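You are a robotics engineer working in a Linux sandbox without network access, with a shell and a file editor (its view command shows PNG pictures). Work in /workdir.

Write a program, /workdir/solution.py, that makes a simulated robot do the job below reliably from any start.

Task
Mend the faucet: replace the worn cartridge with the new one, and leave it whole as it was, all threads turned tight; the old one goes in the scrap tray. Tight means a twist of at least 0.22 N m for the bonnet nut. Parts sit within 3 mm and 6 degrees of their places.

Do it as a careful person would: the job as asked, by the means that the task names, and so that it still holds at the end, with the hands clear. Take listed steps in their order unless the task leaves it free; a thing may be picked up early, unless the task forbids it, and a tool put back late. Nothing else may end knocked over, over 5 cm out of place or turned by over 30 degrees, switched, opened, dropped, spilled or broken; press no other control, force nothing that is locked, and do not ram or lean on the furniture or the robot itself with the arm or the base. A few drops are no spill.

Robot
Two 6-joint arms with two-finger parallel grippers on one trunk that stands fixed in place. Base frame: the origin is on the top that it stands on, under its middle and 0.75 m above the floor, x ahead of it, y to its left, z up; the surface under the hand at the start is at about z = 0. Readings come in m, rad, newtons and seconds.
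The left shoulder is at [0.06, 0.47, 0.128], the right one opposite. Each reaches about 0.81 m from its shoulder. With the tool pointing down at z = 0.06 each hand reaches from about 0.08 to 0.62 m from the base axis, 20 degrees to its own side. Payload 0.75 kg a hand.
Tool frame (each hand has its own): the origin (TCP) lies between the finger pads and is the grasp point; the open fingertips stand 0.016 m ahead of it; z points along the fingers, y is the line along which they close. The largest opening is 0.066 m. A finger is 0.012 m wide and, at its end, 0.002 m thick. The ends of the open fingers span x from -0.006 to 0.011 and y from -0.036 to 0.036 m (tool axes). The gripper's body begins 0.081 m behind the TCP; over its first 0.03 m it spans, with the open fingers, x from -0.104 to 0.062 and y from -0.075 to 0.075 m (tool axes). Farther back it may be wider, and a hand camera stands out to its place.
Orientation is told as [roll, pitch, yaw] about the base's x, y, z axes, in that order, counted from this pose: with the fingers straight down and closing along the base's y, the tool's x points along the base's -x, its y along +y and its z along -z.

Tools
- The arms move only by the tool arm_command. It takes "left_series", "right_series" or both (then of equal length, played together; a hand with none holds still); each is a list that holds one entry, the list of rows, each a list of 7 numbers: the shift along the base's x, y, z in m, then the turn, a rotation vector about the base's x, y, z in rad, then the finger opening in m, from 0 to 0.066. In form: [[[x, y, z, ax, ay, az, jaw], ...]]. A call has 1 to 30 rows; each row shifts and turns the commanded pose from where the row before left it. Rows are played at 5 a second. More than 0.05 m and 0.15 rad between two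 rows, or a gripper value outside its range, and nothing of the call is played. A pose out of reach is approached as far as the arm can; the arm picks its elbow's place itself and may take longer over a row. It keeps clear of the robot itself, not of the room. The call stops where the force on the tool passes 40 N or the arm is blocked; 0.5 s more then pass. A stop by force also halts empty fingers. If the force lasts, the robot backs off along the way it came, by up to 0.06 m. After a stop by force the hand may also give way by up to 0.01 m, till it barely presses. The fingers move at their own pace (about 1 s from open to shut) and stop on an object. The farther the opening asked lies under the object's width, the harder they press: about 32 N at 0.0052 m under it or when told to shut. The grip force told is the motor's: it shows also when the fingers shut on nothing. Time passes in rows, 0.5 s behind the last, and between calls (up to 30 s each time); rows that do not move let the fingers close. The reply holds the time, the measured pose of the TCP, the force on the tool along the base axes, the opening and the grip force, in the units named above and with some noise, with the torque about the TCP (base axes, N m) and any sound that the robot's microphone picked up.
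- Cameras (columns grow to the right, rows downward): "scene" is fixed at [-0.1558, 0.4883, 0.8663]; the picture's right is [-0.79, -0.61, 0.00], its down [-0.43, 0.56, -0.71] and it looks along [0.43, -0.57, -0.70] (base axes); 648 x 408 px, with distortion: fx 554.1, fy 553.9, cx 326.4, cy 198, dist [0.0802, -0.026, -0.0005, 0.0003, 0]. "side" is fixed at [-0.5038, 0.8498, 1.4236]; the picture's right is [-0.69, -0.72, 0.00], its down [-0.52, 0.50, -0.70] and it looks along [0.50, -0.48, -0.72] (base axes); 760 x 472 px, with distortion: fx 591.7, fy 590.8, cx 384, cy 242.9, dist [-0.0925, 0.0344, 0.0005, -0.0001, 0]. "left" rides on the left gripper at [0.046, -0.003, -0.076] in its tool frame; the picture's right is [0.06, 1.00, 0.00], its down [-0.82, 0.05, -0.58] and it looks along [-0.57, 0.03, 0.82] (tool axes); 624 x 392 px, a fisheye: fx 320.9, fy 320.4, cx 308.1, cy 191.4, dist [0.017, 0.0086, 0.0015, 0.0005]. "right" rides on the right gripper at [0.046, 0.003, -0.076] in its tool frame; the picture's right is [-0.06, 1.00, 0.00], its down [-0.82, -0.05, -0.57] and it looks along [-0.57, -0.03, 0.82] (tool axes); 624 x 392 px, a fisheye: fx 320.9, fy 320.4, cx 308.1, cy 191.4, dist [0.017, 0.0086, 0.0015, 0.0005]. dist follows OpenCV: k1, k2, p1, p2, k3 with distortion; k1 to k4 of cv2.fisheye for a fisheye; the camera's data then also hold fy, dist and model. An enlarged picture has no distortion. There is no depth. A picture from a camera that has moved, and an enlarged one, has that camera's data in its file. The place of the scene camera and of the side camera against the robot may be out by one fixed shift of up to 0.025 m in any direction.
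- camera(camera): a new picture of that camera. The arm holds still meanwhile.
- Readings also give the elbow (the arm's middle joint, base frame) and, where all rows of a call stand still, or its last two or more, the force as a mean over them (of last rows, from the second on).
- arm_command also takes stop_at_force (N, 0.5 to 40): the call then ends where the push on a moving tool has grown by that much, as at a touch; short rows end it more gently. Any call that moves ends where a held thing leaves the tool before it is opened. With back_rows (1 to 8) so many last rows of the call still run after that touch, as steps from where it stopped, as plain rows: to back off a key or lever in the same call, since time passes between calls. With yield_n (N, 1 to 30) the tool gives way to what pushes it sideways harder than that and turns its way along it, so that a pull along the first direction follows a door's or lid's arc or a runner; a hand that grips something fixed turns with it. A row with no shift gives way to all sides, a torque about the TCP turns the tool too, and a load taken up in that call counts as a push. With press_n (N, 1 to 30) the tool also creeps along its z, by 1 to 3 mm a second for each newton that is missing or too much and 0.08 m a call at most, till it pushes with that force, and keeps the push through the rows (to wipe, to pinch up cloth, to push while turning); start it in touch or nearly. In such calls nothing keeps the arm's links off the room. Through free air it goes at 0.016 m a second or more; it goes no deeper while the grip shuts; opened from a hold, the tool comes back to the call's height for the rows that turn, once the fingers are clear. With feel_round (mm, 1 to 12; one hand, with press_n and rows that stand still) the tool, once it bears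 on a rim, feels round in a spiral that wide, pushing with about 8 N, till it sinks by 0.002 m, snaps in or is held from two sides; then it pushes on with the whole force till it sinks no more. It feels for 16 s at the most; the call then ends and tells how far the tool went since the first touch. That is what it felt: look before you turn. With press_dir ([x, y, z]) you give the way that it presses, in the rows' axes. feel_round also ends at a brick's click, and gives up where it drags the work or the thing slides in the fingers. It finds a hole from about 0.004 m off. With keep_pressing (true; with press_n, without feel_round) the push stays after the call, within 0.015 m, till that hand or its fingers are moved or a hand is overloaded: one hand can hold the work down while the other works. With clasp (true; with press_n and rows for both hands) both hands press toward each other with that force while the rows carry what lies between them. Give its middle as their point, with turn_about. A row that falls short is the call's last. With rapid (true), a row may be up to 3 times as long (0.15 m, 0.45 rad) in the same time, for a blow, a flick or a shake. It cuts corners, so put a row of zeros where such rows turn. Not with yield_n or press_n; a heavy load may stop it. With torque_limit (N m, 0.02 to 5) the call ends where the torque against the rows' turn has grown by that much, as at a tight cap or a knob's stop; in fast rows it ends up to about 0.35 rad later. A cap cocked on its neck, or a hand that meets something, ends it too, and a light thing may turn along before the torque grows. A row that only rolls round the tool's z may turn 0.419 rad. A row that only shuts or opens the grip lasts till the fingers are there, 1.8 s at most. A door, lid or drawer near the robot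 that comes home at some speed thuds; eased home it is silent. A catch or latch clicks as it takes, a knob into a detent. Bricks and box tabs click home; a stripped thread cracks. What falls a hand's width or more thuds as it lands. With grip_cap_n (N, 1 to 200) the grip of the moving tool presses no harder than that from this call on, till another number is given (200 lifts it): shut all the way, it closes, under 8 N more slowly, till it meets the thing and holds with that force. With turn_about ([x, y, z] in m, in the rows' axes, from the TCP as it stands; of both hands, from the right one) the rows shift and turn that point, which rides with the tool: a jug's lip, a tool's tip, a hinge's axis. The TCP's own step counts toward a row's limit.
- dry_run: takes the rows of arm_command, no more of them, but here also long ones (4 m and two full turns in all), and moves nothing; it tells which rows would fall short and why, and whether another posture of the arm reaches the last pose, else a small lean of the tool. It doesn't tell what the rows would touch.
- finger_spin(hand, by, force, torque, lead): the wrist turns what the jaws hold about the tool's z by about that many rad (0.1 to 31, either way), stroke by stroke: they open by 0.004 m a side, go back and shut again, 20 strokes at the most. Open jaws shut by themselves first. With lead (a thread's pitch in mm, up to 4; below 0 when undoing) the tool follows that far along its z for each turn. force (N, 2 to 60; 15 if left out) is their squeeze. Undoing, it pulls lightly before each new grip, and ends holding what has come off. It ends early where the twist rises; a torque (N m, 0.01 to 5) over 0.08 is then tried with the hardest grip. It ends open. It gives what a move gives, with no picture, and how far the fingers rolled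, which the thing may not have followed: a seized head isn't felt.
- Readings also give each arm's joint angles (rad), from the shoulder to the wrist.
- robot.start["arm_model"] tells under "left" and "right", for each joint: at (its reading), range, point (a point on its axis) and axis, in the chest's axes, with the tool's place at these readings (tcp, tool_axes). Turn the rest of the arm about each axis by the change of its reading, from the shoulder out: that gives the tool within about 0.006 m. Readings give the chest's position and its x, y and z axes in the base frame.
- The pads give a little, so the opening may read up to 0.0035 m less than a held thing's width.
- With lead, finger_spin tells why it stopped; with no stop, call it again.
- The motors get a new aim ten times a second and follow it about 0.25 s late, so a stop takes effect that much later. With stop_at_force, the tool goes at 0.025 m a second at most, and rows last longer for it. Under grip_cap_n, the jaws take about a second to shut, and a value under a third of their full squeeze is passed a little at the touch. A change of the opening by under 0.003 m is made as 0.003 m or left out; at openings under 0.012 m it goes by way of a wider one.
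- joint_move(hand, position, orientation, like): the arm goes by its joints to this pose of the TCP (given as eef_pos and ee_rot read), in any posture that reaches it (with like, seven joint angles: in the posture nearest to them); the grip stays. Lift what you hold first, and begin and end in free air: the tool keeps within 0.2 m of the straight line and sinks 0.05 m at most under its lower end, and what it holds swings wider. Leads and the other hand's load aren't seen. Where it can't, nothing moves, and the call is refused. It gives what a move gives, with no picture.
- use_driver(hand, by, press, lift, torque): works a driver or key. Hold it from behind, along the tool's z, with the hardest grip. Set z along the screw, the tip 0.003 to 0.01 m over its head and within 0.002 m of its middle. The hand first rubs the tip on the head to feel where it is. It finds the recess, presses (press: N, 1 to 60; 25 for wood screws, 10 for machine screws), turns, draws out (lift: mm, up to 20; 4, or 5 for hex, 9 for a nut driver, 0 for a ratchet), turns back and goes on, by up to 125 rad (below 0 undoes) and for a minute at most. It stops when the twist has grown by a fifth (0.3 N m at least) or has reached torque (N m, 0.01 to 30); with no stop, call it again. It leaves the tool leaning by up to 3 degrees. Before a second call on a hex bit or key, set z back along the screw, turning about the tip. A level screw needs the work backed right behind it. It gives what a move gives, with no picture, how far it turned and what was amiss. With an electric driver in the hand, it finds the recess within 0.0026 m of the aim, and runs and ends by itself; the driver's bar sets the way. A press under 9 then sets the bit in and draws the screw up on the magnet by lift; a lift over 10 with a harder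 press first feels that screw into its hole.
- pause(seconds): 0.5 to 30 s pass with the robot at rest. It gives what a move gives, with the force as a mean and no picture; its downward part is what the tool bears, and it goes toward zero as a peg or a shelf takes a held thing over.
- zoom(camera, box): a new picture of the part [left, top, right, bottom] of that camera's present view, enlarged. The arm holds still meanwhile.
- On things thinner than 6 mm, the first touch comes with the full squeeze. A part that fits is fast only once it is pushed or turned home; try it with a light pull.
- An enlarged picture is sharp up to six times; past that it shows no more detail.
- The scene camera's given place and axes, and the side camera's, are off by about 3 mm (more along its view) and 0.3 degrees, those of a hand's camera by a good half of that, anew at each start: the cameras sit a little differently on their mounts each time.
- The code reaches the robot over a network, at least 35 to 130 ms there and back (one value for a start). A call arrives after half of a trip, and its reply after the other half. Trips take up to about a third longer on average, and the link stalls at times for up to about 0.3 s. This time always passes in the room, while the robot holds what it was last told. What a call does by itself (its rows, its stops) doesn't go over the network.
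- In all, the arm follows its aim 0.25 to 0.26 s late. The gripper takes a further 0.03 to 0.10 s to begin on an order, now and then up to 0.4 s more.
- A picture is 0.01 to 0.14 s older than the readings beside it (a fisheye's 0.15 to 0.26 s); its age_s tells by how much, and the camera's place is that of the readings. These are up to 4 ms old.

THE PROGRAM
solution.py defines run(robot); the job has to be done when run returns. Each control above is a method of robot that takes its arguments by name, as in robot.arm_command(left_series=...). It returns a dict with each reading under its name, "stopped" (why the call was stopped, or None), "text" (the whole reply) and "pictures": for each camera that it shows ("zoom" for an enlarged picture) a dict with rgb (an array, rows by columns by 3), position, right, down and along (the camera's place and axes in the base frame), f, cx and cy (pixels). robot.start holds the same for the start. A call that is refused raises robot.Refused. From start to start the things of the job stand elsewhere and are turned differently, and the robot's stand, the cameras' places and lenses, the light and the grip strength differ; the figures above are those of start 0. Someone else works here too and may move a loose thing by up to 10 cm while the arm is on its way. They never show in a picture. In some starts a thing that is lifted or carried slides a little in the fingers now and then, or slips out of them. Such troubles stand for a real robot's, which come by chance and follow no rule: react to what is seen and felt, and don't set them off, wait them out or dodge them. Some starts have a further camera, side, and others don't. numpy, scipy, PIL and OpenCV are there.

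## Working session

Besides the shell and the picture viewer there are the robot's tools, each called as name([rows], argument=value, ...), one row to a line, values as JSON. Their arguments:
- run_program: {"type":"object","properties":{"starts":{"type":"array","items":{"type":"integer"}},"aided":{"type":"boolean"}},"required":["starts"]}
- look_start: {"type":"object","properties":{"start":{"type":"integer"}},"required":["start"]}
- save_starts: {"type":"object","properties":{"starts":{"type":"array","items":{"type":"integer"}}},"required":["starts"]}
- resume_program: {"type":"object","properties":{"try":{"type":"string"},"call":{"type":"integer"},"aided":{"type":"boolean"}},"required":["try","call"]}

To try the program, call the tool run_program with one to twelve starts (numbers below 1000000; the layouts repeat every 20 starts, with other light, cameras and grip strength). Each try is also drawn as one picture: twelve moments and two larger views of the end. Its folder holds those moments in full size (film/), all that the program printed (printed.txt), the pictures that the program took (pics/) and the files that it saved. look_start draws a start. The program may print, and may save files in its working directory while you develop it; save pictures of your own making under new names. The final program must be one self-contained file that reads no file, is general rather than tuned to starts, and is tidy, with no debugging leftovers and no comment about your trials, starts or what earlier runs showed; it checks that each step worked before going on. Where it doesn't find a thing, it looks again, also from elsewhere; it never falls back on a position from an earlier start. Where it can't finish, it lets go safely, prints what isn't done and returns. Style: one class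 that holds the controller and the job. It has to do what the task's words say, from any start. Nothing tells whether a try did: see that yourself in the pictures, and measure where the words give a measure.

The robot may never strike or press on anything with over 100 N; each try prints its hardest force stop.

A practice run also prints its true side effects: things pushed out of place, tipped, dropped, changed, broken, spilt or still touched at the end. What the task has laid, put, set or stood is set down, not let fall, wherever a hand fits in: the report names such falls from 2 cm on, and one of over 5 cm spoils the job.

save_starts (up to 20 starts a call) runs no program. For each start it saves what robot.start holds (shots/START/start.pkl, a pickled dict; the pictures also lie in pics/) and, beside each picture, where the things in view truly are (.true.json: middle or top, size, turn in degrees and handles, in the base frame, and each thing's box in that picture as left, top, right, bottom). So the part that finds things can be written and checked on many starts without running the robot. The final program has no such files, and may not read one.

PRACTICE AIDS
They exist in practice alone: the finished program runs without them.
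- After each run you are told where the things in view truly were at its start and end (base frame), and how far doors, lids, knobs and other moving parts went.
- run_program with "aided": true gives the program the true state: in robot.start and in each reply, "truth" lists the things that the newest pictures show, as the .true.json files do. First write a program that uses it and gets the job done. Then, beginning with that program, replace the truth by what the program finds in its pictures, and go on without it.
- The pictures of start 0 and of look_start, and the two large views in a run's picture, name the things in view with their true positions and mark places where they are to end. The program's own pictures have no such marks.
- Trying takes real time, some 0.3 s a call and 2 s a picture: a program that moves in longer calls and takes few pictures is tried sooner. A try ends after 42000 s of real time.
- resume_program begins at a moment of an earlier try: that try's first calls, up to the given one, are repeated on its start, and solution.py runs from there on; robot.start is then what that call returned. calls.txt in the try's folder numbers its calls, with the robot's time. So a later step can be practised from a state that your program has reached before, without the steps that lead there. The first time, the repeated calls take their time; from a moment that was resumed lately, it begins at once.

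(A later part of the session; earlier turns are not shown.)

run_program(starts=[2,11,10,13,5,9], aided=true)

```text
start 2: the program ran to its end; ended at 491 s after 325 calls; force stops 0; side effects: new cartridge is still touched; picture: runs/048_start2/film.png
truly, at the start (base frame, m): spare faucet middle [0.191, 0.019, 0.05], turned -88.0 degrees; new cartridge middle [0.202, 0.295, 0.042], turned -137.0 degrees; trim dome middle [0.221, 0.02, 0.105], turned -88.0 degrees; mixer lever middle [0.194, 0.019, 0.144], turned -88.0 degrees; scrap tray top [0.272, -0.211, 0.004], turned -75.0 degrees; faucet leaflet middle [0.47, 0.121, 0.133], turned -87.0 degrees; scrap tray middle [0.272, -0.211, 0.013], turned -75.0 degrees; parts tray middle [0.203, 0.28, 0.005], turned -95.0 degrees
truly, at the end (base frame, m): spare faucet middle [0.191, 0.019, 0.05], turned -88.0 degrees; new cartridge middle [0.209, 0.24, 0.064], turned -91.0 degrees; trim dome middle [0.221, 0.02, 0.105], turned -88.0 degrees; mixer lever middle [0.194, 0.019, 0.144], turned -88.0 degrees; worn cartridge middle [0.221, 0.02, 0.104], turned -88.0 degrees; scrap tray top [0.272, -0.211, 0.004], turned -75.0 degrees; parts tray middle [0.203, 0.28, 0.005], turned -95.0 degrees; faucet leaflet middle [0.47, 0.121, 0.133], turned -87.0 degrees; orange t-shirt middle [0.336, 0.553, 0.036], its own corners (two of the hem, then the upper outer ends) [[0.34, 0.474, 0.005], [0.332, 0.546, 0.005], [0.434, 0.602, 0.005], [0.259, 0.498, 0.005]], the middle of its top edge [0.359, 0.637, 0.009], 21% lying open; washing tub middle [0.345, 0.55, 0.035], turned -90.0 degrees; scrap tray middle [0.272, -0.211, 0.013], turned -75.0 degrees
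Trouble: the new cartridge dropped.
Trouble: the new cartridge had to be pushed clear.
324 <run_path>.End

start 11: the program ran to its end; ended at 751 s after 485 calls; force stops 0; side effects: new cartridge is still touched; picture: runs/048_start11/film.png
truly, at the start (base frame, m): spare faucet middle [0.258, -0.059, 0.05], turned -98.0 degrees; new cartridge middle [0.27, 0.187, 0.042], turned 10.0 degrees; trim dome middle [0.287, -0.063, 0.105], turned -98.0 degrees; mixer lever middle [0.261, -0.06, 0.144], turned -98.0 degrees; scrap tray top [0.3, -0.291, 0.004], turned -95.0 degrees; scrap tray middle [0.3, -0.291, 0.013], turned -95.0 degrees; parts tray middle [0.284, 0.195, 0.005], turned -98.0 degrees; faucet leaflet middle [0.532, -0.063, 0.133], turned -96.0 degrees
truly, at the end (base frame, m): spare faucet middle [0.258, -0.059, 0.05], turned -98.0 degrees; new cartridge middle [0.284, 0.162, 0.061], turned 13.0 degrees; trim dome middle [0.287, -0.063, 0.105], turned -98.0 degrees; mixer lever middle [0.261, -0.06, 0.144], turned -98.0 degrees; scrap tray top [0.3, -0.291, 0.004], turned -95.0 degrees; parts tray middle [0.284, 0.199, 0.005], turned -98.0 degrees; orange t-shirt middle [0.386, 0.453, 0.036], its own corners (two of the hem, then the upper outer ends) [[0.39, 0.374, 0.005], [0.382, 0.446, 0.005], [0.484, 0.502, 0.005], [0.309, 0.398, 0.005]], the middle of its top edge [0.409, 0.537, 0.009], 21% lying open; washing tub middle [0.395, 0.45, 0.035], turned -90.0 degrees; faucet leaflet middle [0.532, -0.063, 0.133], turned -96.0 degrees; scrap tray middle [0.3, -0.291, 0.013], turned -95.0 degrees
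Trouble: the new cartridge dropped.
Trouble: the new cartridge had to be pushed clear.
Trouble: the new cartridge had to be pushed clear.
Trouble: the new cartridge had to be pushed clear.
479 <run_path>.End

start 10: the program ran to its end; ended at 624 s after 409 calls; force stops 0; side effects: new cartridge is still touched; picture: runs/048_start10/film.png
truly, at the start (base frame, m): spare faucet middle [0.286, -0.027, 0.05], turned -64.0 degrees; new cartridge middle [0.292, 0.212, 0.042], turned -15.0 degrees; trim dome middle [0.313, -0.015, 0.105], turned -64.0 degrees; mixer lever middle [0.289, -0.026, 0.144], turned -64.0 degrees; scrap tray top [0.323, -0.268, 0.004], turned -59.0 degrees; scrap tray middle [0.323, -0.268, 0.013], turned -59.0 degrees; faucet leaflet middle [0.529, -0.014, 0.133], turned -90.0 degrees; parts tray middle [0.291, 0.247, 0.005], turned -89.0 degrees
truly, at the end (base frame, m): spare faucet middle [0.286, -0.027, 0.05], turned -64.0 degrees; new cartridge middle [0.159, 0.1, 0.056], turned -65.0 degrees; trim dome middle [0.314, -0.014, 0.105], turned -78.0 degrees; mixer lever middle [0.289, -0.026, 0.144], turned -64.0 degrees; scrap tray top [0.323, -0.268, 0.004], turned -59.0 degrees; parts tray middle [0.291, 0.247, 0.005], turned -89.0 degrees; scrap tray middle [0.323, -0.268, 0.013], turned -59.0 degrees; faucet leaflet middle [0.529, -0.014, 0.133], turned -90.0 degrees
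Trouble: the new cartridge dropped.
Trouble: the new cartridge had to be pushed clear.
Trouble: the new cartridge had to be pushed clear.
407 <run_path>.End

start 13: the program ran to its end; ended at 625 s after 407 calls; force stops 0; side effects: new cartridge is still touched; picture: runs/048_start13/film.png
truly, at the start (base frame, m): spare faucet middle [0.258, 0.019, 0.05], turned -76.0 degrees; new cartridge middle [0.249, 0.211, 0.042], turned 27.0 degrees; trim dome middle [0.287, 0.027, 0.105], turned -76.0 degrees; mixer lever middle [0.261, 0.02, 0.144], turned -76.0 degrees; scrap tray top [0.25, -0.245, 0.004], turned -55.0 degrees; faucet leaflet middle [0.481, 0.028, 0.133], turned -93.0 degrees; scrap tray middle [0.25, -0.245, 0.013], turned -55.0 degrees; parts tray middle [0.264, 0.251, 0.005], turned -92.0 degrees
truly, at the end (base frame, m): spare faucet middle [0.258, 0.019, 0.05], turned -76.0 degrees; new cartridge middle [0.278, 0.226, 0.063], turned 30.0 degrees; trim dome middle [0.287, 0.027, 0.105], turned -76.0 degrees; mixer lever middle [0.261, 0.02, 0.144], turned -76.0 degrees; worn cartridge middle [0.287, 0.027, 0.104], turned -76.0 degrees; scrap tray top [0.25, -0.245, 0.004], turned -55.0 degrees; parts tray middle [0.265, 0.263, 0.005], turned -94.0 degrees; faucet leaflet middle [0.481, 0.028, 0.133], turned -93.0 degrees; orange t-shirt middle [0.336, 0.503, 0.036], its own corners (two of the hem, then the upper outer ends) [[0.34, 0.424, 0.005], [0.332, 0.496, 0.005], [0.434, 0.552, 0.005], [0.259, 0.448, 0.005]], the middle of its top edge [0.359, 0.587, 0.009], 21% lying open; washing tub middle [0.345, 0.5, 0.035], turned -90.0 degrees; scrap tray middle [0.25, -0.245, 0.013], turned -55.0 degrees
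Trouble: the new cartridge dropped.
Trouble: the new cartridge had to be pushed clear.
Trouble: the new cartridge had to be pushed clear.
405 <run_path>.End

start 5: the program ran to its end; ended at 656 s after 403 calls; force stops 0; side effects: new cartridge is still touched; picture: runs/048_start5/film.png
truly, at the start (base frame, m): spare faucet middle [0.273, -0.017, 0.05], turned -53.0 degrees; new cartridge middle [0.401, 0.205, 0.042], turned -4.0 degrees; trim dome middle [0.296, 0.001, 0.105], turned -53.0 degrees; mixer lever middle [0.275, -0.015, 0.144], turned -53.0 degrees; scrap tray top [0.365, -0.267, 0.004], turned -79.0 degrees; parts tray middle [0.341, 0.242, 0.005], turned -90.0 degrees; scrap tray middle [0.365, -0.267, 0.013], turned -79.0 degrees; faucet leaflet middle [0.573, -0.025, 0.133], turned -88.0 degrees; orange t-shirt middle [0.436, 0.503, 0.036], its own corners (two of the hem, then the upper outer ends) [[0.44, 0.424, 0.005], [0.432, 0.496, 0.005], [0.534, 0.552, 0.005], [0.359, 0.448, 0.005]], the middle of its top edge [0.459, 0.587, 0.009], 21% lying open
truly, at the end (base frame, m): spare faucet middle [0.273, -0.017, 0.05], turned -53.0 degrees; new cartridge middle [0.318, 0.206, 0.06], turned -60.0 degrees; trim dome middle [0.296, 0.001, 0.105], turned -53.0 degrees; mixer lever middle [0.275, -0.015, 0.144], turned -53.0 degrees; scrap tray top [0.365, -0.267, 0.004], turned -79.0 degrees; parts tray middle [0.341, 0.242, 0.005], turned -90.0 degrees; orange t-shirt middle [0.436, 0.503, 0.036], its own corners (two of the hem, then the upper outer ends) [[0.44, 0.424, 0.005], [0.432, 0.496, 0.005], [0.534, 0.552, 0.005], [0.359, 0.448, 0.005]], the middle of its top edge [0.459, 0.587, 0.009], 21%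 lying open; washing tub middle [0.445, 0.5, 0.035], turned -90.0 degrees; faucet leaflet middle [0.573, -0.025, 0.133], turned -88.0 degrees; scrap tray middle [0.365, -0.267, 0.013], turned -79.0 degrees
Trouble: the new cartridge dropped.
Trouble: the new cartridge had to be pushed clear.
Trouble: the new cartridge had to be pushed clear.
401 <run_path>.End

start 9: the program ran to its end; ended at 303 s after 191 calls; force stops 0; side effects: new cartridge is still touched; picture: runs/048_start9/film.png
truly, at the start (base frame, m): spare faucet middle [0.345, -0.103, 0.05], turned -116.0 degrees; new cartridge middle [0.381, 0.093, 0.042], turned 47.0 degrees; trim dome middle [0.372, -0.116, 0.105], turned -116.0 degrees; mixer lever middle [0.348, -0.104, 0.144], turned -116.0 degrees; scrap tray top [0.329, -0.339, 0.004], turned -96.0 degrees; orange t-shirt middle [0.436, 0.403, 0.036], its own corners (two of the hem, then the upper outer ends) [[0.44, 0.324, 0.005], [0.432, 0.396, 0.005], [0.534, 0.452, 0.005], [0.359, 0.348, 0.005]], the middle of its top edge [0.459, 0.487, 0.009], 21% lying open; washing tub middle [0.445, 0.4, 0.035], turned -90.0 degrees; scrap tray middle [0.329, -0.339, 0.013], turned -96.0 degrees; faucet leaflet middle [0.579, -0.084, 0.133], turned -89.0 degrees; parts tray middle [0.362, 0.152, 0.005], turned -89.0 degrees
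truly, at the end (base frame, m): spare faucet middle [0.345, -0.103, 0.05], turned -116.0 degrees; new cartridge middle [0.232, 0.019, 0.053], turned 115.0 degrees; trim dome middle [0.372, -0.116, 0.105], turned -116.0 degrees; mixer lever middle [0.348, -0.104, 0.144], turned -116.0 degrees; worn cartridge middle [0.372, -0.116, 0.104], turned -116.0 degrees; scrap tray top [0.329, -0.339, 0.004], turned -96.0 degrees; parts tray middle [0.362, 0.152, 0.005], turned -89.0 degrees; scrap tray middle [0.329, -0.339, 0.013], turned -96.0 degrees; faucet leaflet middle [0.579, -0.084, 0.133], turned -89.0 degrees; orange t-shirt middle [0.436, 0.403, 0.036], its own corners (two of the hem, then the upper outer ends) [[0.44, 0.324, 0.005], [0.432, 0.396, 0.005], [0.534, 0.452, 0.005], [0.359, 0.348, 0.005]], the middle of its top edge [0.459, 0.487, 0.009], 21% lying open; washing tub middle [0.445, 0.4, 0.035], turned -90.0 degrees
Trouble: the new cartridge dropped.
191 <run_path>.End
```

```bash
cd /workdir; for s in 2 11 10 13 5; do echo == $s; sed -n '/DROP new/,$p' runs/048_start$s/out.txt | awk '/\|new /{match($0,/\|new [^|]*/); t=substr($0,RSTART,RLENGTH)} /# (grip|seize|push)/{print substr($0,5,75), "   ", t}' | head -7; done; sed -n '/# push left/,/TROUBLE/p' runs/048_start5/out.txt | sed -n 4,26p | cut -c1-130
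```

```text
== 2
# push left 12.1 [168. 106.  43.] [0. 1. 0.]     |new [154, 136, 17] -90 90 
# grip left (9, 6) 7.5 0.5     |new [154, 153, 17] -91 90 
# seize 0.033     |new [154, 153, 17] -91 90 
# seize 0.033     |new [281, 7, 282] 135 136 
# seize 0.033     |new [279, 12, 285] 1 91 
== 11
# push right 16.6 [245.  19.  43.] [0. 1. 0.]     |new [233, 53, 17] 86 90 
# push left 11.5 [238.  36.  43.] [0.26 0.97 0.  ]     |new [234, 69, 17] 86 90 
# push left 11.1 [239.  35.  43.] [0.26 0.97 0.  ]     |new [235, 67, 17] 78 90 
# grip left (3, 19) 14.8 7.8     |new [238, 72, 17] 84 90 
# seize 0.0333     |new [238, 72, 17] 84 90 
# seize 0.0333     |new [278, 10, 285] 17 134 
# seize 0.0333     |new [280, 9, 286] -2 90 
== 10
# push left 21.3 [229.  44.  43.] [0.5  0.87 0.  ]     |new [265, 86, 17] -65 90 
# push left 18.3 [232.  48.  43.] [0.5  0.87 0.  ]     |new [269, 90, 17] -68 90 
# grip left (3, 19) 12.2 5.2     |new [265, 103, 17] -69 90 
# seize 0.033     |new [265, 103, 17] -69 90 
# seize 0.033     |new [287, 8, 283] 78 134 
# seize 0.033     |new [287, 13, 287] 0 91 
== 13
# push left 15.6 [192.  79.  45.] [0.5  0.87 0.  ]     |new [204, 120, 17] 98 90 
# push left 11.1 [215.  91.  43.] [0. 1. 0.]     |new [203, 124, 17] 92 90 
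# grip left (3, 19) 8.8 1.8     |new [200, 144, 17] 86 90 
# seize 0.0332     |new [200, 144, 17] 86 90 
# seize 0.0332     |new [280, 12, 286] 9 134 
# seize 0.0332     |new [281, 12, 284] -5 91 
== 5
# push left 12.8 [193.  44.  46.] [0.5  0.87 0.  ]     |new [226, 90, 17] -53 90 
# push left 12.2 [252.  76.  44.] [-0.71  0.71  0.  ]     |new [240, 106, 17] -47 90 
# grip left (3, 18) 7.1 0.1     |new [226, 120, 17] 134 90 
# seize 0.0332     |new [226, 120, 17] 134 90 
# seize 0.0332     |new [279, 12, 285] 109 135 
# seize 0.0332     |new [280, 16, 283] -1 88 
128 l move<push_clear<recover p=[191.6  42.7  89.1] z=[ 0.3 -0.3] yaw=60.0 F=[0.3, -1.4, 3.5] Tz=0.02 o=0.0 
129 l move<steer<descend p=[193.4  42.6  83.6] z=[ 0.3 -0.6] yaw=60.2 F=[0.2, -2.2, 3.5] Tz=0.03 o=0.0 
130 l move<steer<descend p=[193.7  43.7  76.1] z=[-0.2 -0. ] yaw=60.1 F=[0.0, 1.0, 2.9] Tz=0.01 o=0.0 
131 l move<steer<descend p=[193.7  44.5  70.9] z=[-0.1  0. ] yaw=59.9 F=[-0.6, -1.2, 2.9] Tz=0.05 o=0.0 
132 l move<steer<descend p=[193.4  43.6  65. ] z=[-0.1  0.1] yaw=59.9 F=[0.3, -2.2, 3.1] Tz=0.05 o=0.0 
133 l move<steer<descend p=[193.2  44.2  59.2] z=[-0.1  0.1] yaw=59.9 F=[-0.1, -0.6, 3.2] Tz=0.03 o=0.0 
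134 l move<steer<descend p=[193.4  43.9  56.5] z=[0.1 0. ] yaw=59.9 F=[0.5, -0.9, 3.2] Tz=0.07 o=0.0 
135 l move<steer<descend p=[193.3  43.6  53.2] z=[0.1 0. ] yaw=59.9 F=[0.4, -1.7, 3.7] Tz=0.03 o=0.0 
136 l move<steer<descend p=[193.1  44.   50. ] z=[-0.  -0.2] yaw=59.9 F=[-0.6, -1.4, 3.9] Tz=-0.02 o=0.0 
137 l move<steer<descend p=[193.2  43.8  47.3] z=[-0.  -0.2] yaw=59.9 F=[0.1, -1.5, 3.5] Tz=-0.03 o=0.0 
138 l move<steer<descend p=[193.2  43.9  44.8] z=[-0. -0.] yaw=60.0 F=[-0.4, 1.5, 1.8] Tz=0.0 o=0.0 
139 l move<steer<push_clear p=[193.3  46.5  42. ] z=[-0.1  0.2] yaw=60.0 F=[1.4, -4.1, 0.3] Tz=-0.01 o=0.0 
140 l move<steer<push_clear p=[196.5  51.1  39.3] z=[-0.3  0.8] yaw=60.1 F=[2.3, -7.2, -1.0] Tz=-0.02 o=0.0 
141 l move<steer<push_clear p=[198.5  54.4  40.7] z=[-0.2  0.6] yaw=60.0 F=[2.8, -10.1, -3.1] Tz=0.02 o=0.0 
142 l move<steer<push_clear p=[200.9  56.8  43.7] z=[-0.2  0.3] yaw=60.0 F=[1.7, -9.8, -2.3] Tz=0.02 o=0.0 
143 l move<steer<push_clear p=[204.   59.5  46.2] z=[-0.2  0.2] yaw=60.0 F=[2.9, -9.9, -2.6] Tz=0.03 o=0.0 
144 l move<steer<push_clear p=[204.6  64.3  45.9] z=[ 0.  -0.1] yaw=60.1 F=[3.1, -10.0, -1.9] Tz=0.09 o=0.0 
145 l move<steer<push_clear p=[205.9  68.   45.7] z=[0.  0.1] yaw=60.2 F=[3.3, -8.9, -2.0] Tz=0.03 o=0.0 
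146 l move<steer<push_clear p=[208.5  71.3  45.4] z=[-0.   0.1] yaw=60.3 F=[3.4, -10.1, -1.5] Tz=0.05 o=0.0 
147 l move<steer<push_clear p=[208.5  72.6  45.7] z=[-0.   0.1] yaw=60.3 F=[3.2, -9.3, -0.8] Tz=0.04 o=0.0 
148 l move<steer<push_clear p=[210.7  73.1  46. ] z=[-0.1 -0. ] yaw=59.6 F=[1.2, -6.3, -1.8] Tz=-0.04 o=0.0 
149 l move<push_clear<recover p=[209.7  66.  193.7] z=[-0.1  0.3] yaw=59.9 F=[0.1, 0.1, -4.0] Tz=0.02 o=0.0 
150 l grip<push_clear<recover p=[209.2  65.9 195.6] z=[0.1 0.4] yaw=59.7 F=[0.8, -1.6, -2.9] Tz=-0.01 o=0.066 
```

```bash
cd /workdir && ls && wc -l sol.py && cat final.sh && sed -n 1,330p sol.py
```

```text
dev
final.sh
last.sh
m1.png
m2.png
mk.sh
mont.py
pics
runs
shots
sol.py
solution.py
start0
1459 sol.py
grep -vE '^\s*note\(' sol.py > solution.py
"""Replaces the cartridge of a mixer faucet, guided by the two hand cameras.

A survey of the table calibrates both arms and finds the things by matching their edges. Lever, dome, nut and
worn cartridge come off in turn, and the new cartridge, nut, dome and lever go on. A part that slips or is moved
is sought again, and righted by passing it from hand to hand.
"""
import contextlib
import functools
import itertools

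import cv2
import numpy as np
from scipy.spatial.transform import Rotation

SIDE = {"left": 1, "right": -1}
OTHER = {"left": "right", "right": "left"}
DOWN = np.diag([-1.0, 1.0, -1.0])
UP = np.array([0.0, 0.0, 1.0])
JOINTS = [0, 1, 3, 4, 5, 6]
OPEN = 0.066

# Survey stations: x, distance to the hand's own side, z, turn inward and lean in degrees.
STATIONS = [(0.15, 0.32, 0.28, 0, -15), (0.22, 0.24, 0.24, 10, 25), (0.31, 0.32, 0.25, 55, 0),
            (0.24, 0.22, 0.29, 95, 0), (0.04, 0.25, 0.24, 105, 0), (0.14, 0.2, 0.26, 175, 0),
            (0.32, 0.12, 0.23, 120, 0), (0.31, 0.09, 0.23, 45, 0), (0.19, 0.08, 0.25, 5, 0),
            (0.24, 0.07, 0.23, -40, 0), (0.27, 0.13, 0.27, -90, 0)]


def rot(vector):
    return cv2.Rodrigues(np.asarray(vector, float))[0]


def rotvec(matrix):
    return Rotation.from_matrix(matrix).as_rotvec()


def facing(yaw, lean=0.0):
    """Tool axes with the fingers down and the camera looking along yaw."""
    return rot([0, 0, yaw]) @ rot([0, -lean, 0]) @ DOWN


def unit(vectors):
    return vectors / (np.linalg.norm(vectors, axis=-1, keepdims=True) + 1e-12)


def lattice(reach, step, dimensions=2):
    """Shifts on a square grid about zero."""
    line = np.arange(-round(reach / step), round(reach / step) + 1) * step
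    return np.pad(list(itertools.product(line, repeat=dimensions)), ((0, 0), (0, 3 - dimensions)))


def box_lines(back, front, side, height):
    """The upper edges of a box, and the lower ones with the way that their faces look."""
    corners = [(back, -side), (front, -side), (front, side), (back, side)]
    pairs = list(zip(corners, corners[1:] + corners, [(0, -1, 0), (1, 0, 0), (0, 1, 0), (-1, 0, 0)]))
    return [((*a, height), (*b, height)) for a, b, _ in pairs] + [((*a, 0), (*b, 0), way) for a, b, way in pairs]


@functools.lru_cache
def ring_edge(radius, z, x=0.0, y=0.0):
    """Points and directions along a level circle."""
    angle = np.linspace(0, 2 * np.pi, int(16 + radius * 1600), endpoint=False)
    outward = np.c_[np.cos(angle), np.sin(angle), 0 * angle]
    return radius * outward + [x, y, z], np.cross(UP, outward)


@functools.lru_cache
def line_edge(start, end):
    """Points and directions along a straight line."""
    span = np.subtract(end, start)
    count = int(np.linalg.norm(span) / 0.004) + 2
    return start + np.outer((np.arange(count) + 0.5) / count, span), np.tile(unit(span), (count, 1))


def heading(axes):
    return np.arctan2(-axes[0, 1], axes[1, 1])


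def wrap(angle):
    return (angle + np.pi) % (2 * np.pi) - np.pi


def stacked(*levels):
    """One shape made of several, each raised by a height."""
    whole = dict(levels[0][0], rings=[], solids=[], screens=[], lines=[], boxes=[], under=[])
    for shape, z in levels:
        whole["rings"] += [(radius, height + z, *middle) for radius, height, *middle in shape.get("rings", [])]
        for kind in ("solids", "screens"):
            whole[kind] += [(radius, low + z, high + z) for radius, low, high in shape.get(kind, [])]
        for kind in ("lines", "boxes"):
            whole[kind] += [(a + z * UP, b + z * UP, *way) for a, b, *way in shape.get(kind, [])]
    return whole


def hull(part, margin=0.0):
    """Points that span a part."""
    circle = np.array([rot(angle * UP)[:, 0] for angle in np.arange(0, 6.3, 0.4)])
    points = [(radius + margin) * circle + z * UP
              for radius, *ends in part["solids"] + part.get("screens", []) for z in ends]
    return np.concatenate(points + [1.7 * margin * circle + end for line in part.get("lines", []) for end in line[:2]])


def gap(shape, points):
    """How far points, given in a shape's own axes, stay clear of it."""
    radial, z = np.hypot(points[..., 0], points[..., 1]), points[..., 2]
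    gaps = np.ones(z.shape)
    for radius, low, high in shape.get("solids", []) + shape.get("screens", []):
        gaps = np.minimum(gaps, np.max([radial - radius, low - z, z - high], 0))
    for low, high in shape.get("boxes", []):
        gaps = np.minimum(gaps, np.maximum(low - points, points - high).max(-1))
    return gaps.min(-1)


def gripper(part, opening=OPEN):
    """The hand as boxes and as points, with all the room that its fingers sweep in closing on a part."""
    inner = min(part["solids"][0][0], opening / 2)
    boxes = [((-0.035, -0.075, -0.12), (0.035, 0.075, -0.075)), ((-0.104, -0.04, -0.18), (0.062, 0.04, -0.08))]
    for back in np.arange(0, 0.08, 0.01):
        half, outer = 0.007 + 0.22 * back, min(opening / 2 + 0.007 + 0.7 * back, 0.075)
        boxes += [((-half, low, 0.006 - back), (half, high, 0.016 - back))
                  for low, high in ((inner, outer), (-outer, -inner))]
    points = [itertools.product(*(np.linspace(a, b, int((b - a) / (0.01 - 0.2 * high[2])) + 2)
                                  for a, b in zip(low, high))) for low, high in boxes]
    return {"boxes": boxes}, np.array(list(itertools.chain(*points)))


def rests(name, up):
    """Whether a part rests by itself on the flat when this, in its own axes, is the way up."""
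    return abs(up[2]) > 0.99 or abs(up[2]) < 0.12 and (name != "lever" or abs(up[0] - DROOP) < 0.11)


def penalty(clearance):
    return (np.maximum(0.007 - clearance, 0) / 0.003) ** 2


PLATE = [(0.029, 0.064), (0.029, -0.05), (0.02, -0.07), (0, -0.078), (-0.02, -0.07), (-0.029, -0.05),
         (-0.029, 0.064), (-0.017, 0.076), (0.017, 0.076)]
BODY = {"lines": box_lines(-0.100, 0.0448, 0.0897, 0.0235)
        + [((*a, 0.03), (*b, 0.03)) for a, b in zip(PLATE, PLATE[1:] + PLATE)],
        "rings": [(0.027, 0.088), (0.0207, 0.0985), (0.0184, 0.0985)],
        "screens": [(0.028, 0.03, 0.088), (0.021, 0.088, 0.098)],
        "boxes": [((-0.1, -0.09, 0), (0.045, 0.09, 0.0235)), ((-0.029, -0.078, 0), (0.029, 0.076, 0.03)),
                  ((-0.105, -0.014, 0.045), (0, 0.014, 0.095))],
        "colour": "wood", "patch": (-0.045, 0.024, 0.07), "turns": 72}
TRAY = {"lines": box_lines(-0.05, 0.05, 0.06, 0.025),
        "boxes": [((x - 0.003, -0.06, 0), (x + 0.003, 0.06, 0.025)) for x in (-0.05, 0.05)]
        + [((-0.05, y - 0.003, 0), (0.05, y + 0.003, 0.025)) for y in (-0.06, 0.06)],
        "colour": "red", "patch": (0, 0.015, 0.052), "turns": 36}
MAST = {"solids": [(0.048, 0, 0.09), (0.04, 0.09, 1)]}
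CARTRIDGE = {"rings": [(0.0172, 0.043), (0.0115, 0.043), (0.0113, 0.0575), (0.004, 0.0575), (0.0037, 0.0755)],
             "solids": [(0.0175, 0, 0.043), (0.0115, 0.043, 0.0575), (0.004, 0.0575, 0.0755)],
             "under": [(0.0176, z) for z in (0, 0.0036, 0.007, 0.0107, 0.014)], "waist": 0.026, "opening": 0.047,
             "seat": 0.066, "grip": 0.063, "width": 0.0225, "guided": 0.027, "clear": 0.04, "push": 30}
PARTS = {
    "worn cartridge": dict(CARTRIDGE, colour="other", patch=(0, 0.03, 0.02)),
    "new cartridge": dict(CARTRIDGE, colour="blue", patch=(0, 0.03, 0.018), sink=0.003),
    "nut": {"rings": [(0.0238, 0.022), (0.012, 0.0225)], "solids": [(0.0245, 0, 0.022)],
            "under": [(0.0243, 0), (0.021, 0)], "waist": 0.011,
            "seat": 0.090, "grip": 0.022, "width": 0.0482, "guided": 0.003, "clear": 0.055, "push": 12,
            "colour": "brass", "patch": (0, 0.02, 0.025)},
    "dome": {"rings": [(0.026, 0.0298), (0.0123, 0.033)], "solids": [(0.028, 0, 0.028)],
             "under": [(0.028, 0), (0.026, 0)], "waist": 0.014,
             "seat": 0.088, "grip": 0.024, "width": 0.055, "guided": 0.003, "clear": 0.06, "push": 14,
             "colour": "other", "patch": (0, 0.025, 0.028)},
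    "lever": {"rings": [(0.0171, 0.026), (0.0027, 0.0275, 0, 0.005), (0.0027, 0.0275, 0, -0.005)],
              "lines": [((-0.022, 0.0096 * y, root), (-0.07, 0.0065 * y, root + 0.009), (0, 0.3 * y, z), (0, y, z / 2))
                        for y in (1, -1) for root, z in ((0.025, 1), (0.0198, -1))],
              "boxes": [((-0.04, -0.01, 0.018), (0, 0.01, 0.029)), ((-0.074, -0.008, 0.022), (-0.04, 0.008, 0.034))],
              "solids": [(0.02, 0, 0.021)], "screens": [(0.0171, 0.021, 0.026)], "turns": 72,
              "under": [(0.02, 0), (0.0056, 0)], "lying": [(0.02, 0), (0.0171, 0.0272)], "waist": 0.008,
              "seat": 0.126, "grip": 0.019, "width": 0.0393, "guided": 0.01, "clear": 0.024, "push": 13,
              "colour": "other", "patch": (-0.01, 0.025, 0.024)}}
# Ways to hold a part across its waist, as tool axes in the part's own axes: 12 tilts by 24 yaws, from above first.
GRIPS = np.array([facing(yaw, tilt) for tilt in np.radians(np.arange(0, 360, 30))
                  for yaw in np.radians(np.arange(0, 360, 15))])
WAIST_AHEAD = 0.011
PUSH = 0.028
DROOP = 0.17  # of the handle, when the lever lies on its side
MEETING = np.array([0.28, 0.0, 0.29])
TRANSIT = 0.2
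THREAD, PITCH = 0.006, 0.002
GOOD_FIT, FAINT_FIT = 0.23, 0.17
TRAY_FLOOR, TRAY_RIM = 0.004, 0.01
CELL = 0.004
TABLE = np.dstack(np.meshgrid(np.arange(-0.2, 0.62, CELL), np.arange(-0.62, 0.62, CELL), [0.0], indexing="ij"))


class Mender:
    def __init__(self, robot):
        self.robot = robot
        self.now = robot.start
        self.chain = {}
        for hand in SIDE:
            model = robot.start["arm_model"][hand]
            chest = np.array(robot.start["chest position"])
            self.chain[hand] = (np.array(model["at"])[JOINTS], unit(np.array(model["axis"])[JOINTS]),
                                np.array(model["point"])[JOINTS] + chest, np.array(model["tcp"]) + chest,
                                Rotation.from_matrix(np.array(model["tool_axes"]).T).as_matrix())
        # Per hand: six joint offsets, then the shift and turn of the camera on its mount.
        self.error = {hand: np.zeros(12) for hand in SIDE}
        self.height_error = {hand: 0.0 for hand in SIDE}
        self.aim = {hand: self.reading(hand) for hand in SIDE}
        self.jaw = {hand: OPEN for hand in SIDE}
        self.clear, self.table_tone = {}, {}
        self.fitted = ["worn cartridge", "nut", "dome", "lever"]
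        self.places = {name: (None, 0.0) for name in ("faucet", "scrap tray", "new cartridge")}
        self.held = {}
        self.slack = dict.fromkeys(PARTS, 0.0)
        self.first_views, self.views, self.edge_maps, self.room = [], [], [], {}
        self.stale = self.elsewhere = self.snapped = False
        self.refitted, self.pushed, self.tried_grips = [], [], []

    # ---- kinematics ----

    def forward(self, hand, angles):
        """TCP, tool axes and Jacobian at these joint angles."""
        at, axes, points, tcp, tool = self.chain[hand]
        turn, shift, moved_axes, moved_points = np.eye(3), np.zeros(3), [], []
        for axis, point, change in zip(axes, points, angles - at):
            moved_axes.append(turn @ axis)
            moved_points.append(turn @ point + shift)
            step = rot(axis * change)
            shift = shift + turn @ (point - step @ point)
            turn = turn @ step
        place = turn @ tcp + shift
        return place, turn @ tool, np.vstack([np.cross(moved_axes, place - moved_points).T, np.transpose(moved_axes)])

    def inverse(self, hand, place, axes, seed=None):
        angles = np.array(self.now[hand + "_joint angles"])[JOINTS] if seed is None else np.array(seed)
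        for _ in range(40):
            here, turn, jacobian = self.forward(hand, angles)
            miss = np.r_[place - here, rotvec(axes @ turn.T)]
            if np.abs(miss).max() < 1e-6:
                break
            step = np.linalg.solve(jacobian.T @ jacobian + 1e-5 * np.eye(6), jacobian.T @ miss)
            angles += step * min(1.0, 0.4 / np.abs(step).max())
        return angles

    def posture(self, hand, place, axes):
        """Joint angles for a pose that lies well within the arm's range, else None."""
        seed = [-SIDE[hand] * self.bearing(hand, place)[0], 0.3, 1.4, 0.0, 1.4,
                SIDE[hand] * self.wrist(hand, place, axes)]
        angles = wrap(self.inverse(hand, place, axes, seed))
        low, high = np.array(self.robot.start["arm_model"][hand]["range"])[JOINTS].T
        within = (angles > low + [0.1, 0.1, 0.45, 0.1, 0.1, 0.15]).all() and (angles < high - 0.15).all()
        return angles if within and np.linalg.norm(self.forward(hand, angles)[0] - place) < 0.001 else None

    def reading(self, hand):
        axes = Rotation.from_euler("xyz", self.now[hand + "_ee_rot"]).as_matrix() @ DOWN
        return np.array(self.now[hand + "_eef_pos"]), axes

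    def corrected(self, hand, angles):
        place, axes, _ = self.forward(hand, angles + self.error[hand][:6])
        return place - self.height_error[hand] * UP, axes

    def pose(self, hand):
        """Where the tool truly is."""
        return self.corrected(hand, self.inverse(hand, *self.reading(hand)))

    def as_read(self, hand, place, axes):
        """What the readings will tell when the tool truly has this pose."""
        angles = self.inverse(hand, place + self.height_error[hand] * UP, axes)
        return self.forward(hand, angles - self.error[hand][:6])[:2]

    # ---- motion ----

    def play(self, hand, shift=(0, 0, 0), turn=(0, 0, 0), rows=1, rest=0, **options):
        """Shifts and turns the commanded pose in equal rows."""
        shift, turn = np.asarray(shift, float), np.asarray(turn, float)
        series = [[*map(float, np.r_[shift, turn] / rows), self.jaw[hand]]] * rows
        series += [[0.0] * 6 + [self.jaw[hand]]] * rest
        self.aim[hand] = self.aim[hand][0] + shift, rot(turn) @ self.aim[hand][1]
        for first in range(0, len(series), 30):
            self.now = self.robot.arm_command(**{hand + "_series": [series[first:first + 30]]}, **options)
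            self.snapped |= "snap" in self.now["text"]
            if self.now["stopped"] or "out of reach" in self.now["text"]:
                self.aim[hand] = self.reading(hand)
            if self.now["stopped"]:
                break
        if hand in self.held:
            name = self.held[hand][0]
            empty = self.now[hand + "_opening"] < PARTS[name]["width"] - 0.008
            if empty or "left the tool" in (self.now["stopped"] or ""):
                del self.held[hand]
                self.lose(name, "slipped out of the fingers")
        return self.now["stopped"]

    def move(self, hand, place, axes, speed=0.03, rest=0):
        """Changes the command by what lies between the tool and its goal."""
        here, now_axes = self.reading(hand)
        goal, goal_axes = self.as_read(hand, np.asarray(place, float), axes)
        shift, turn = goal - here, rotvec(goal_axes @ now_axes.T)
        rows = int(max(np.linalg.norm(shift) / speed, np.linalg.norm(turn) / 0.14)) + 1
        if self.play(hand, shift, turn, rows, rest):
            raise RuntimeError(f"the {hand} hand was stopped on its way")

    def swing(self, hand, place, axes):
        """Goes by the joints to a pose in free air, however far the wrist has to turn."""
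        angles = self.posture(hand, place, axes)
        if angles is None:
            raise RuntimeError(f"the {hand} arm has no posture for this")
        self.now = self.robot.joint_move(hand=hand, position=place.tolist(), like=np.insert(angles, 2, 0).tolist(),
                                         orientation=Rotation.from_matrix(axes @ DOWN).as_euler("xyz").tolist())
        self.aim[hand] = place, axes
        self.move(hand, place, axes, rest=2)

    def stand_aside(self, hand):
        self.travel(hand, np.array([0.24, 0.48 * SIDE[hand], 0.28]), facing(0))

    def wrist(self, hand, place=None, axes=None):
        """How far the hand is turned counterclockwise from the line of its arm."""
        place, axes = self.pose(hand) if place is None else (place, axes)
        return wrap(heading(axes) - self.bearing(hand, place)[0])

    def shoulder(self, hand):
        return self.chain[hand][2][1]

    def bearing(self, hand, place):
        offset = place - self.shoulder(hand)
        return np.arctan2(offset[1], offset[0]), np.hypot(*offset[:2])

    def reach(self, hand, height, lean=0.0):
        """How far from its shoulder the tool gets at this height, with the elbow still bent."""
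        rise = height + 0.2 * np.cos(lean) - self.shoulder(hand)[2]
        return np.sqrt(0.592 ** 2 - rise ** 2) + 0.2 * np.sin(lean)

    def least_lean(self, hand, place):
        distance = self.bearing(hand, place)[1]
        return next((lean for lean in np.radians(np.arange(0, 50, 3)) if self.reach(hand, 0.19, lean) > distance), 0.9)
```

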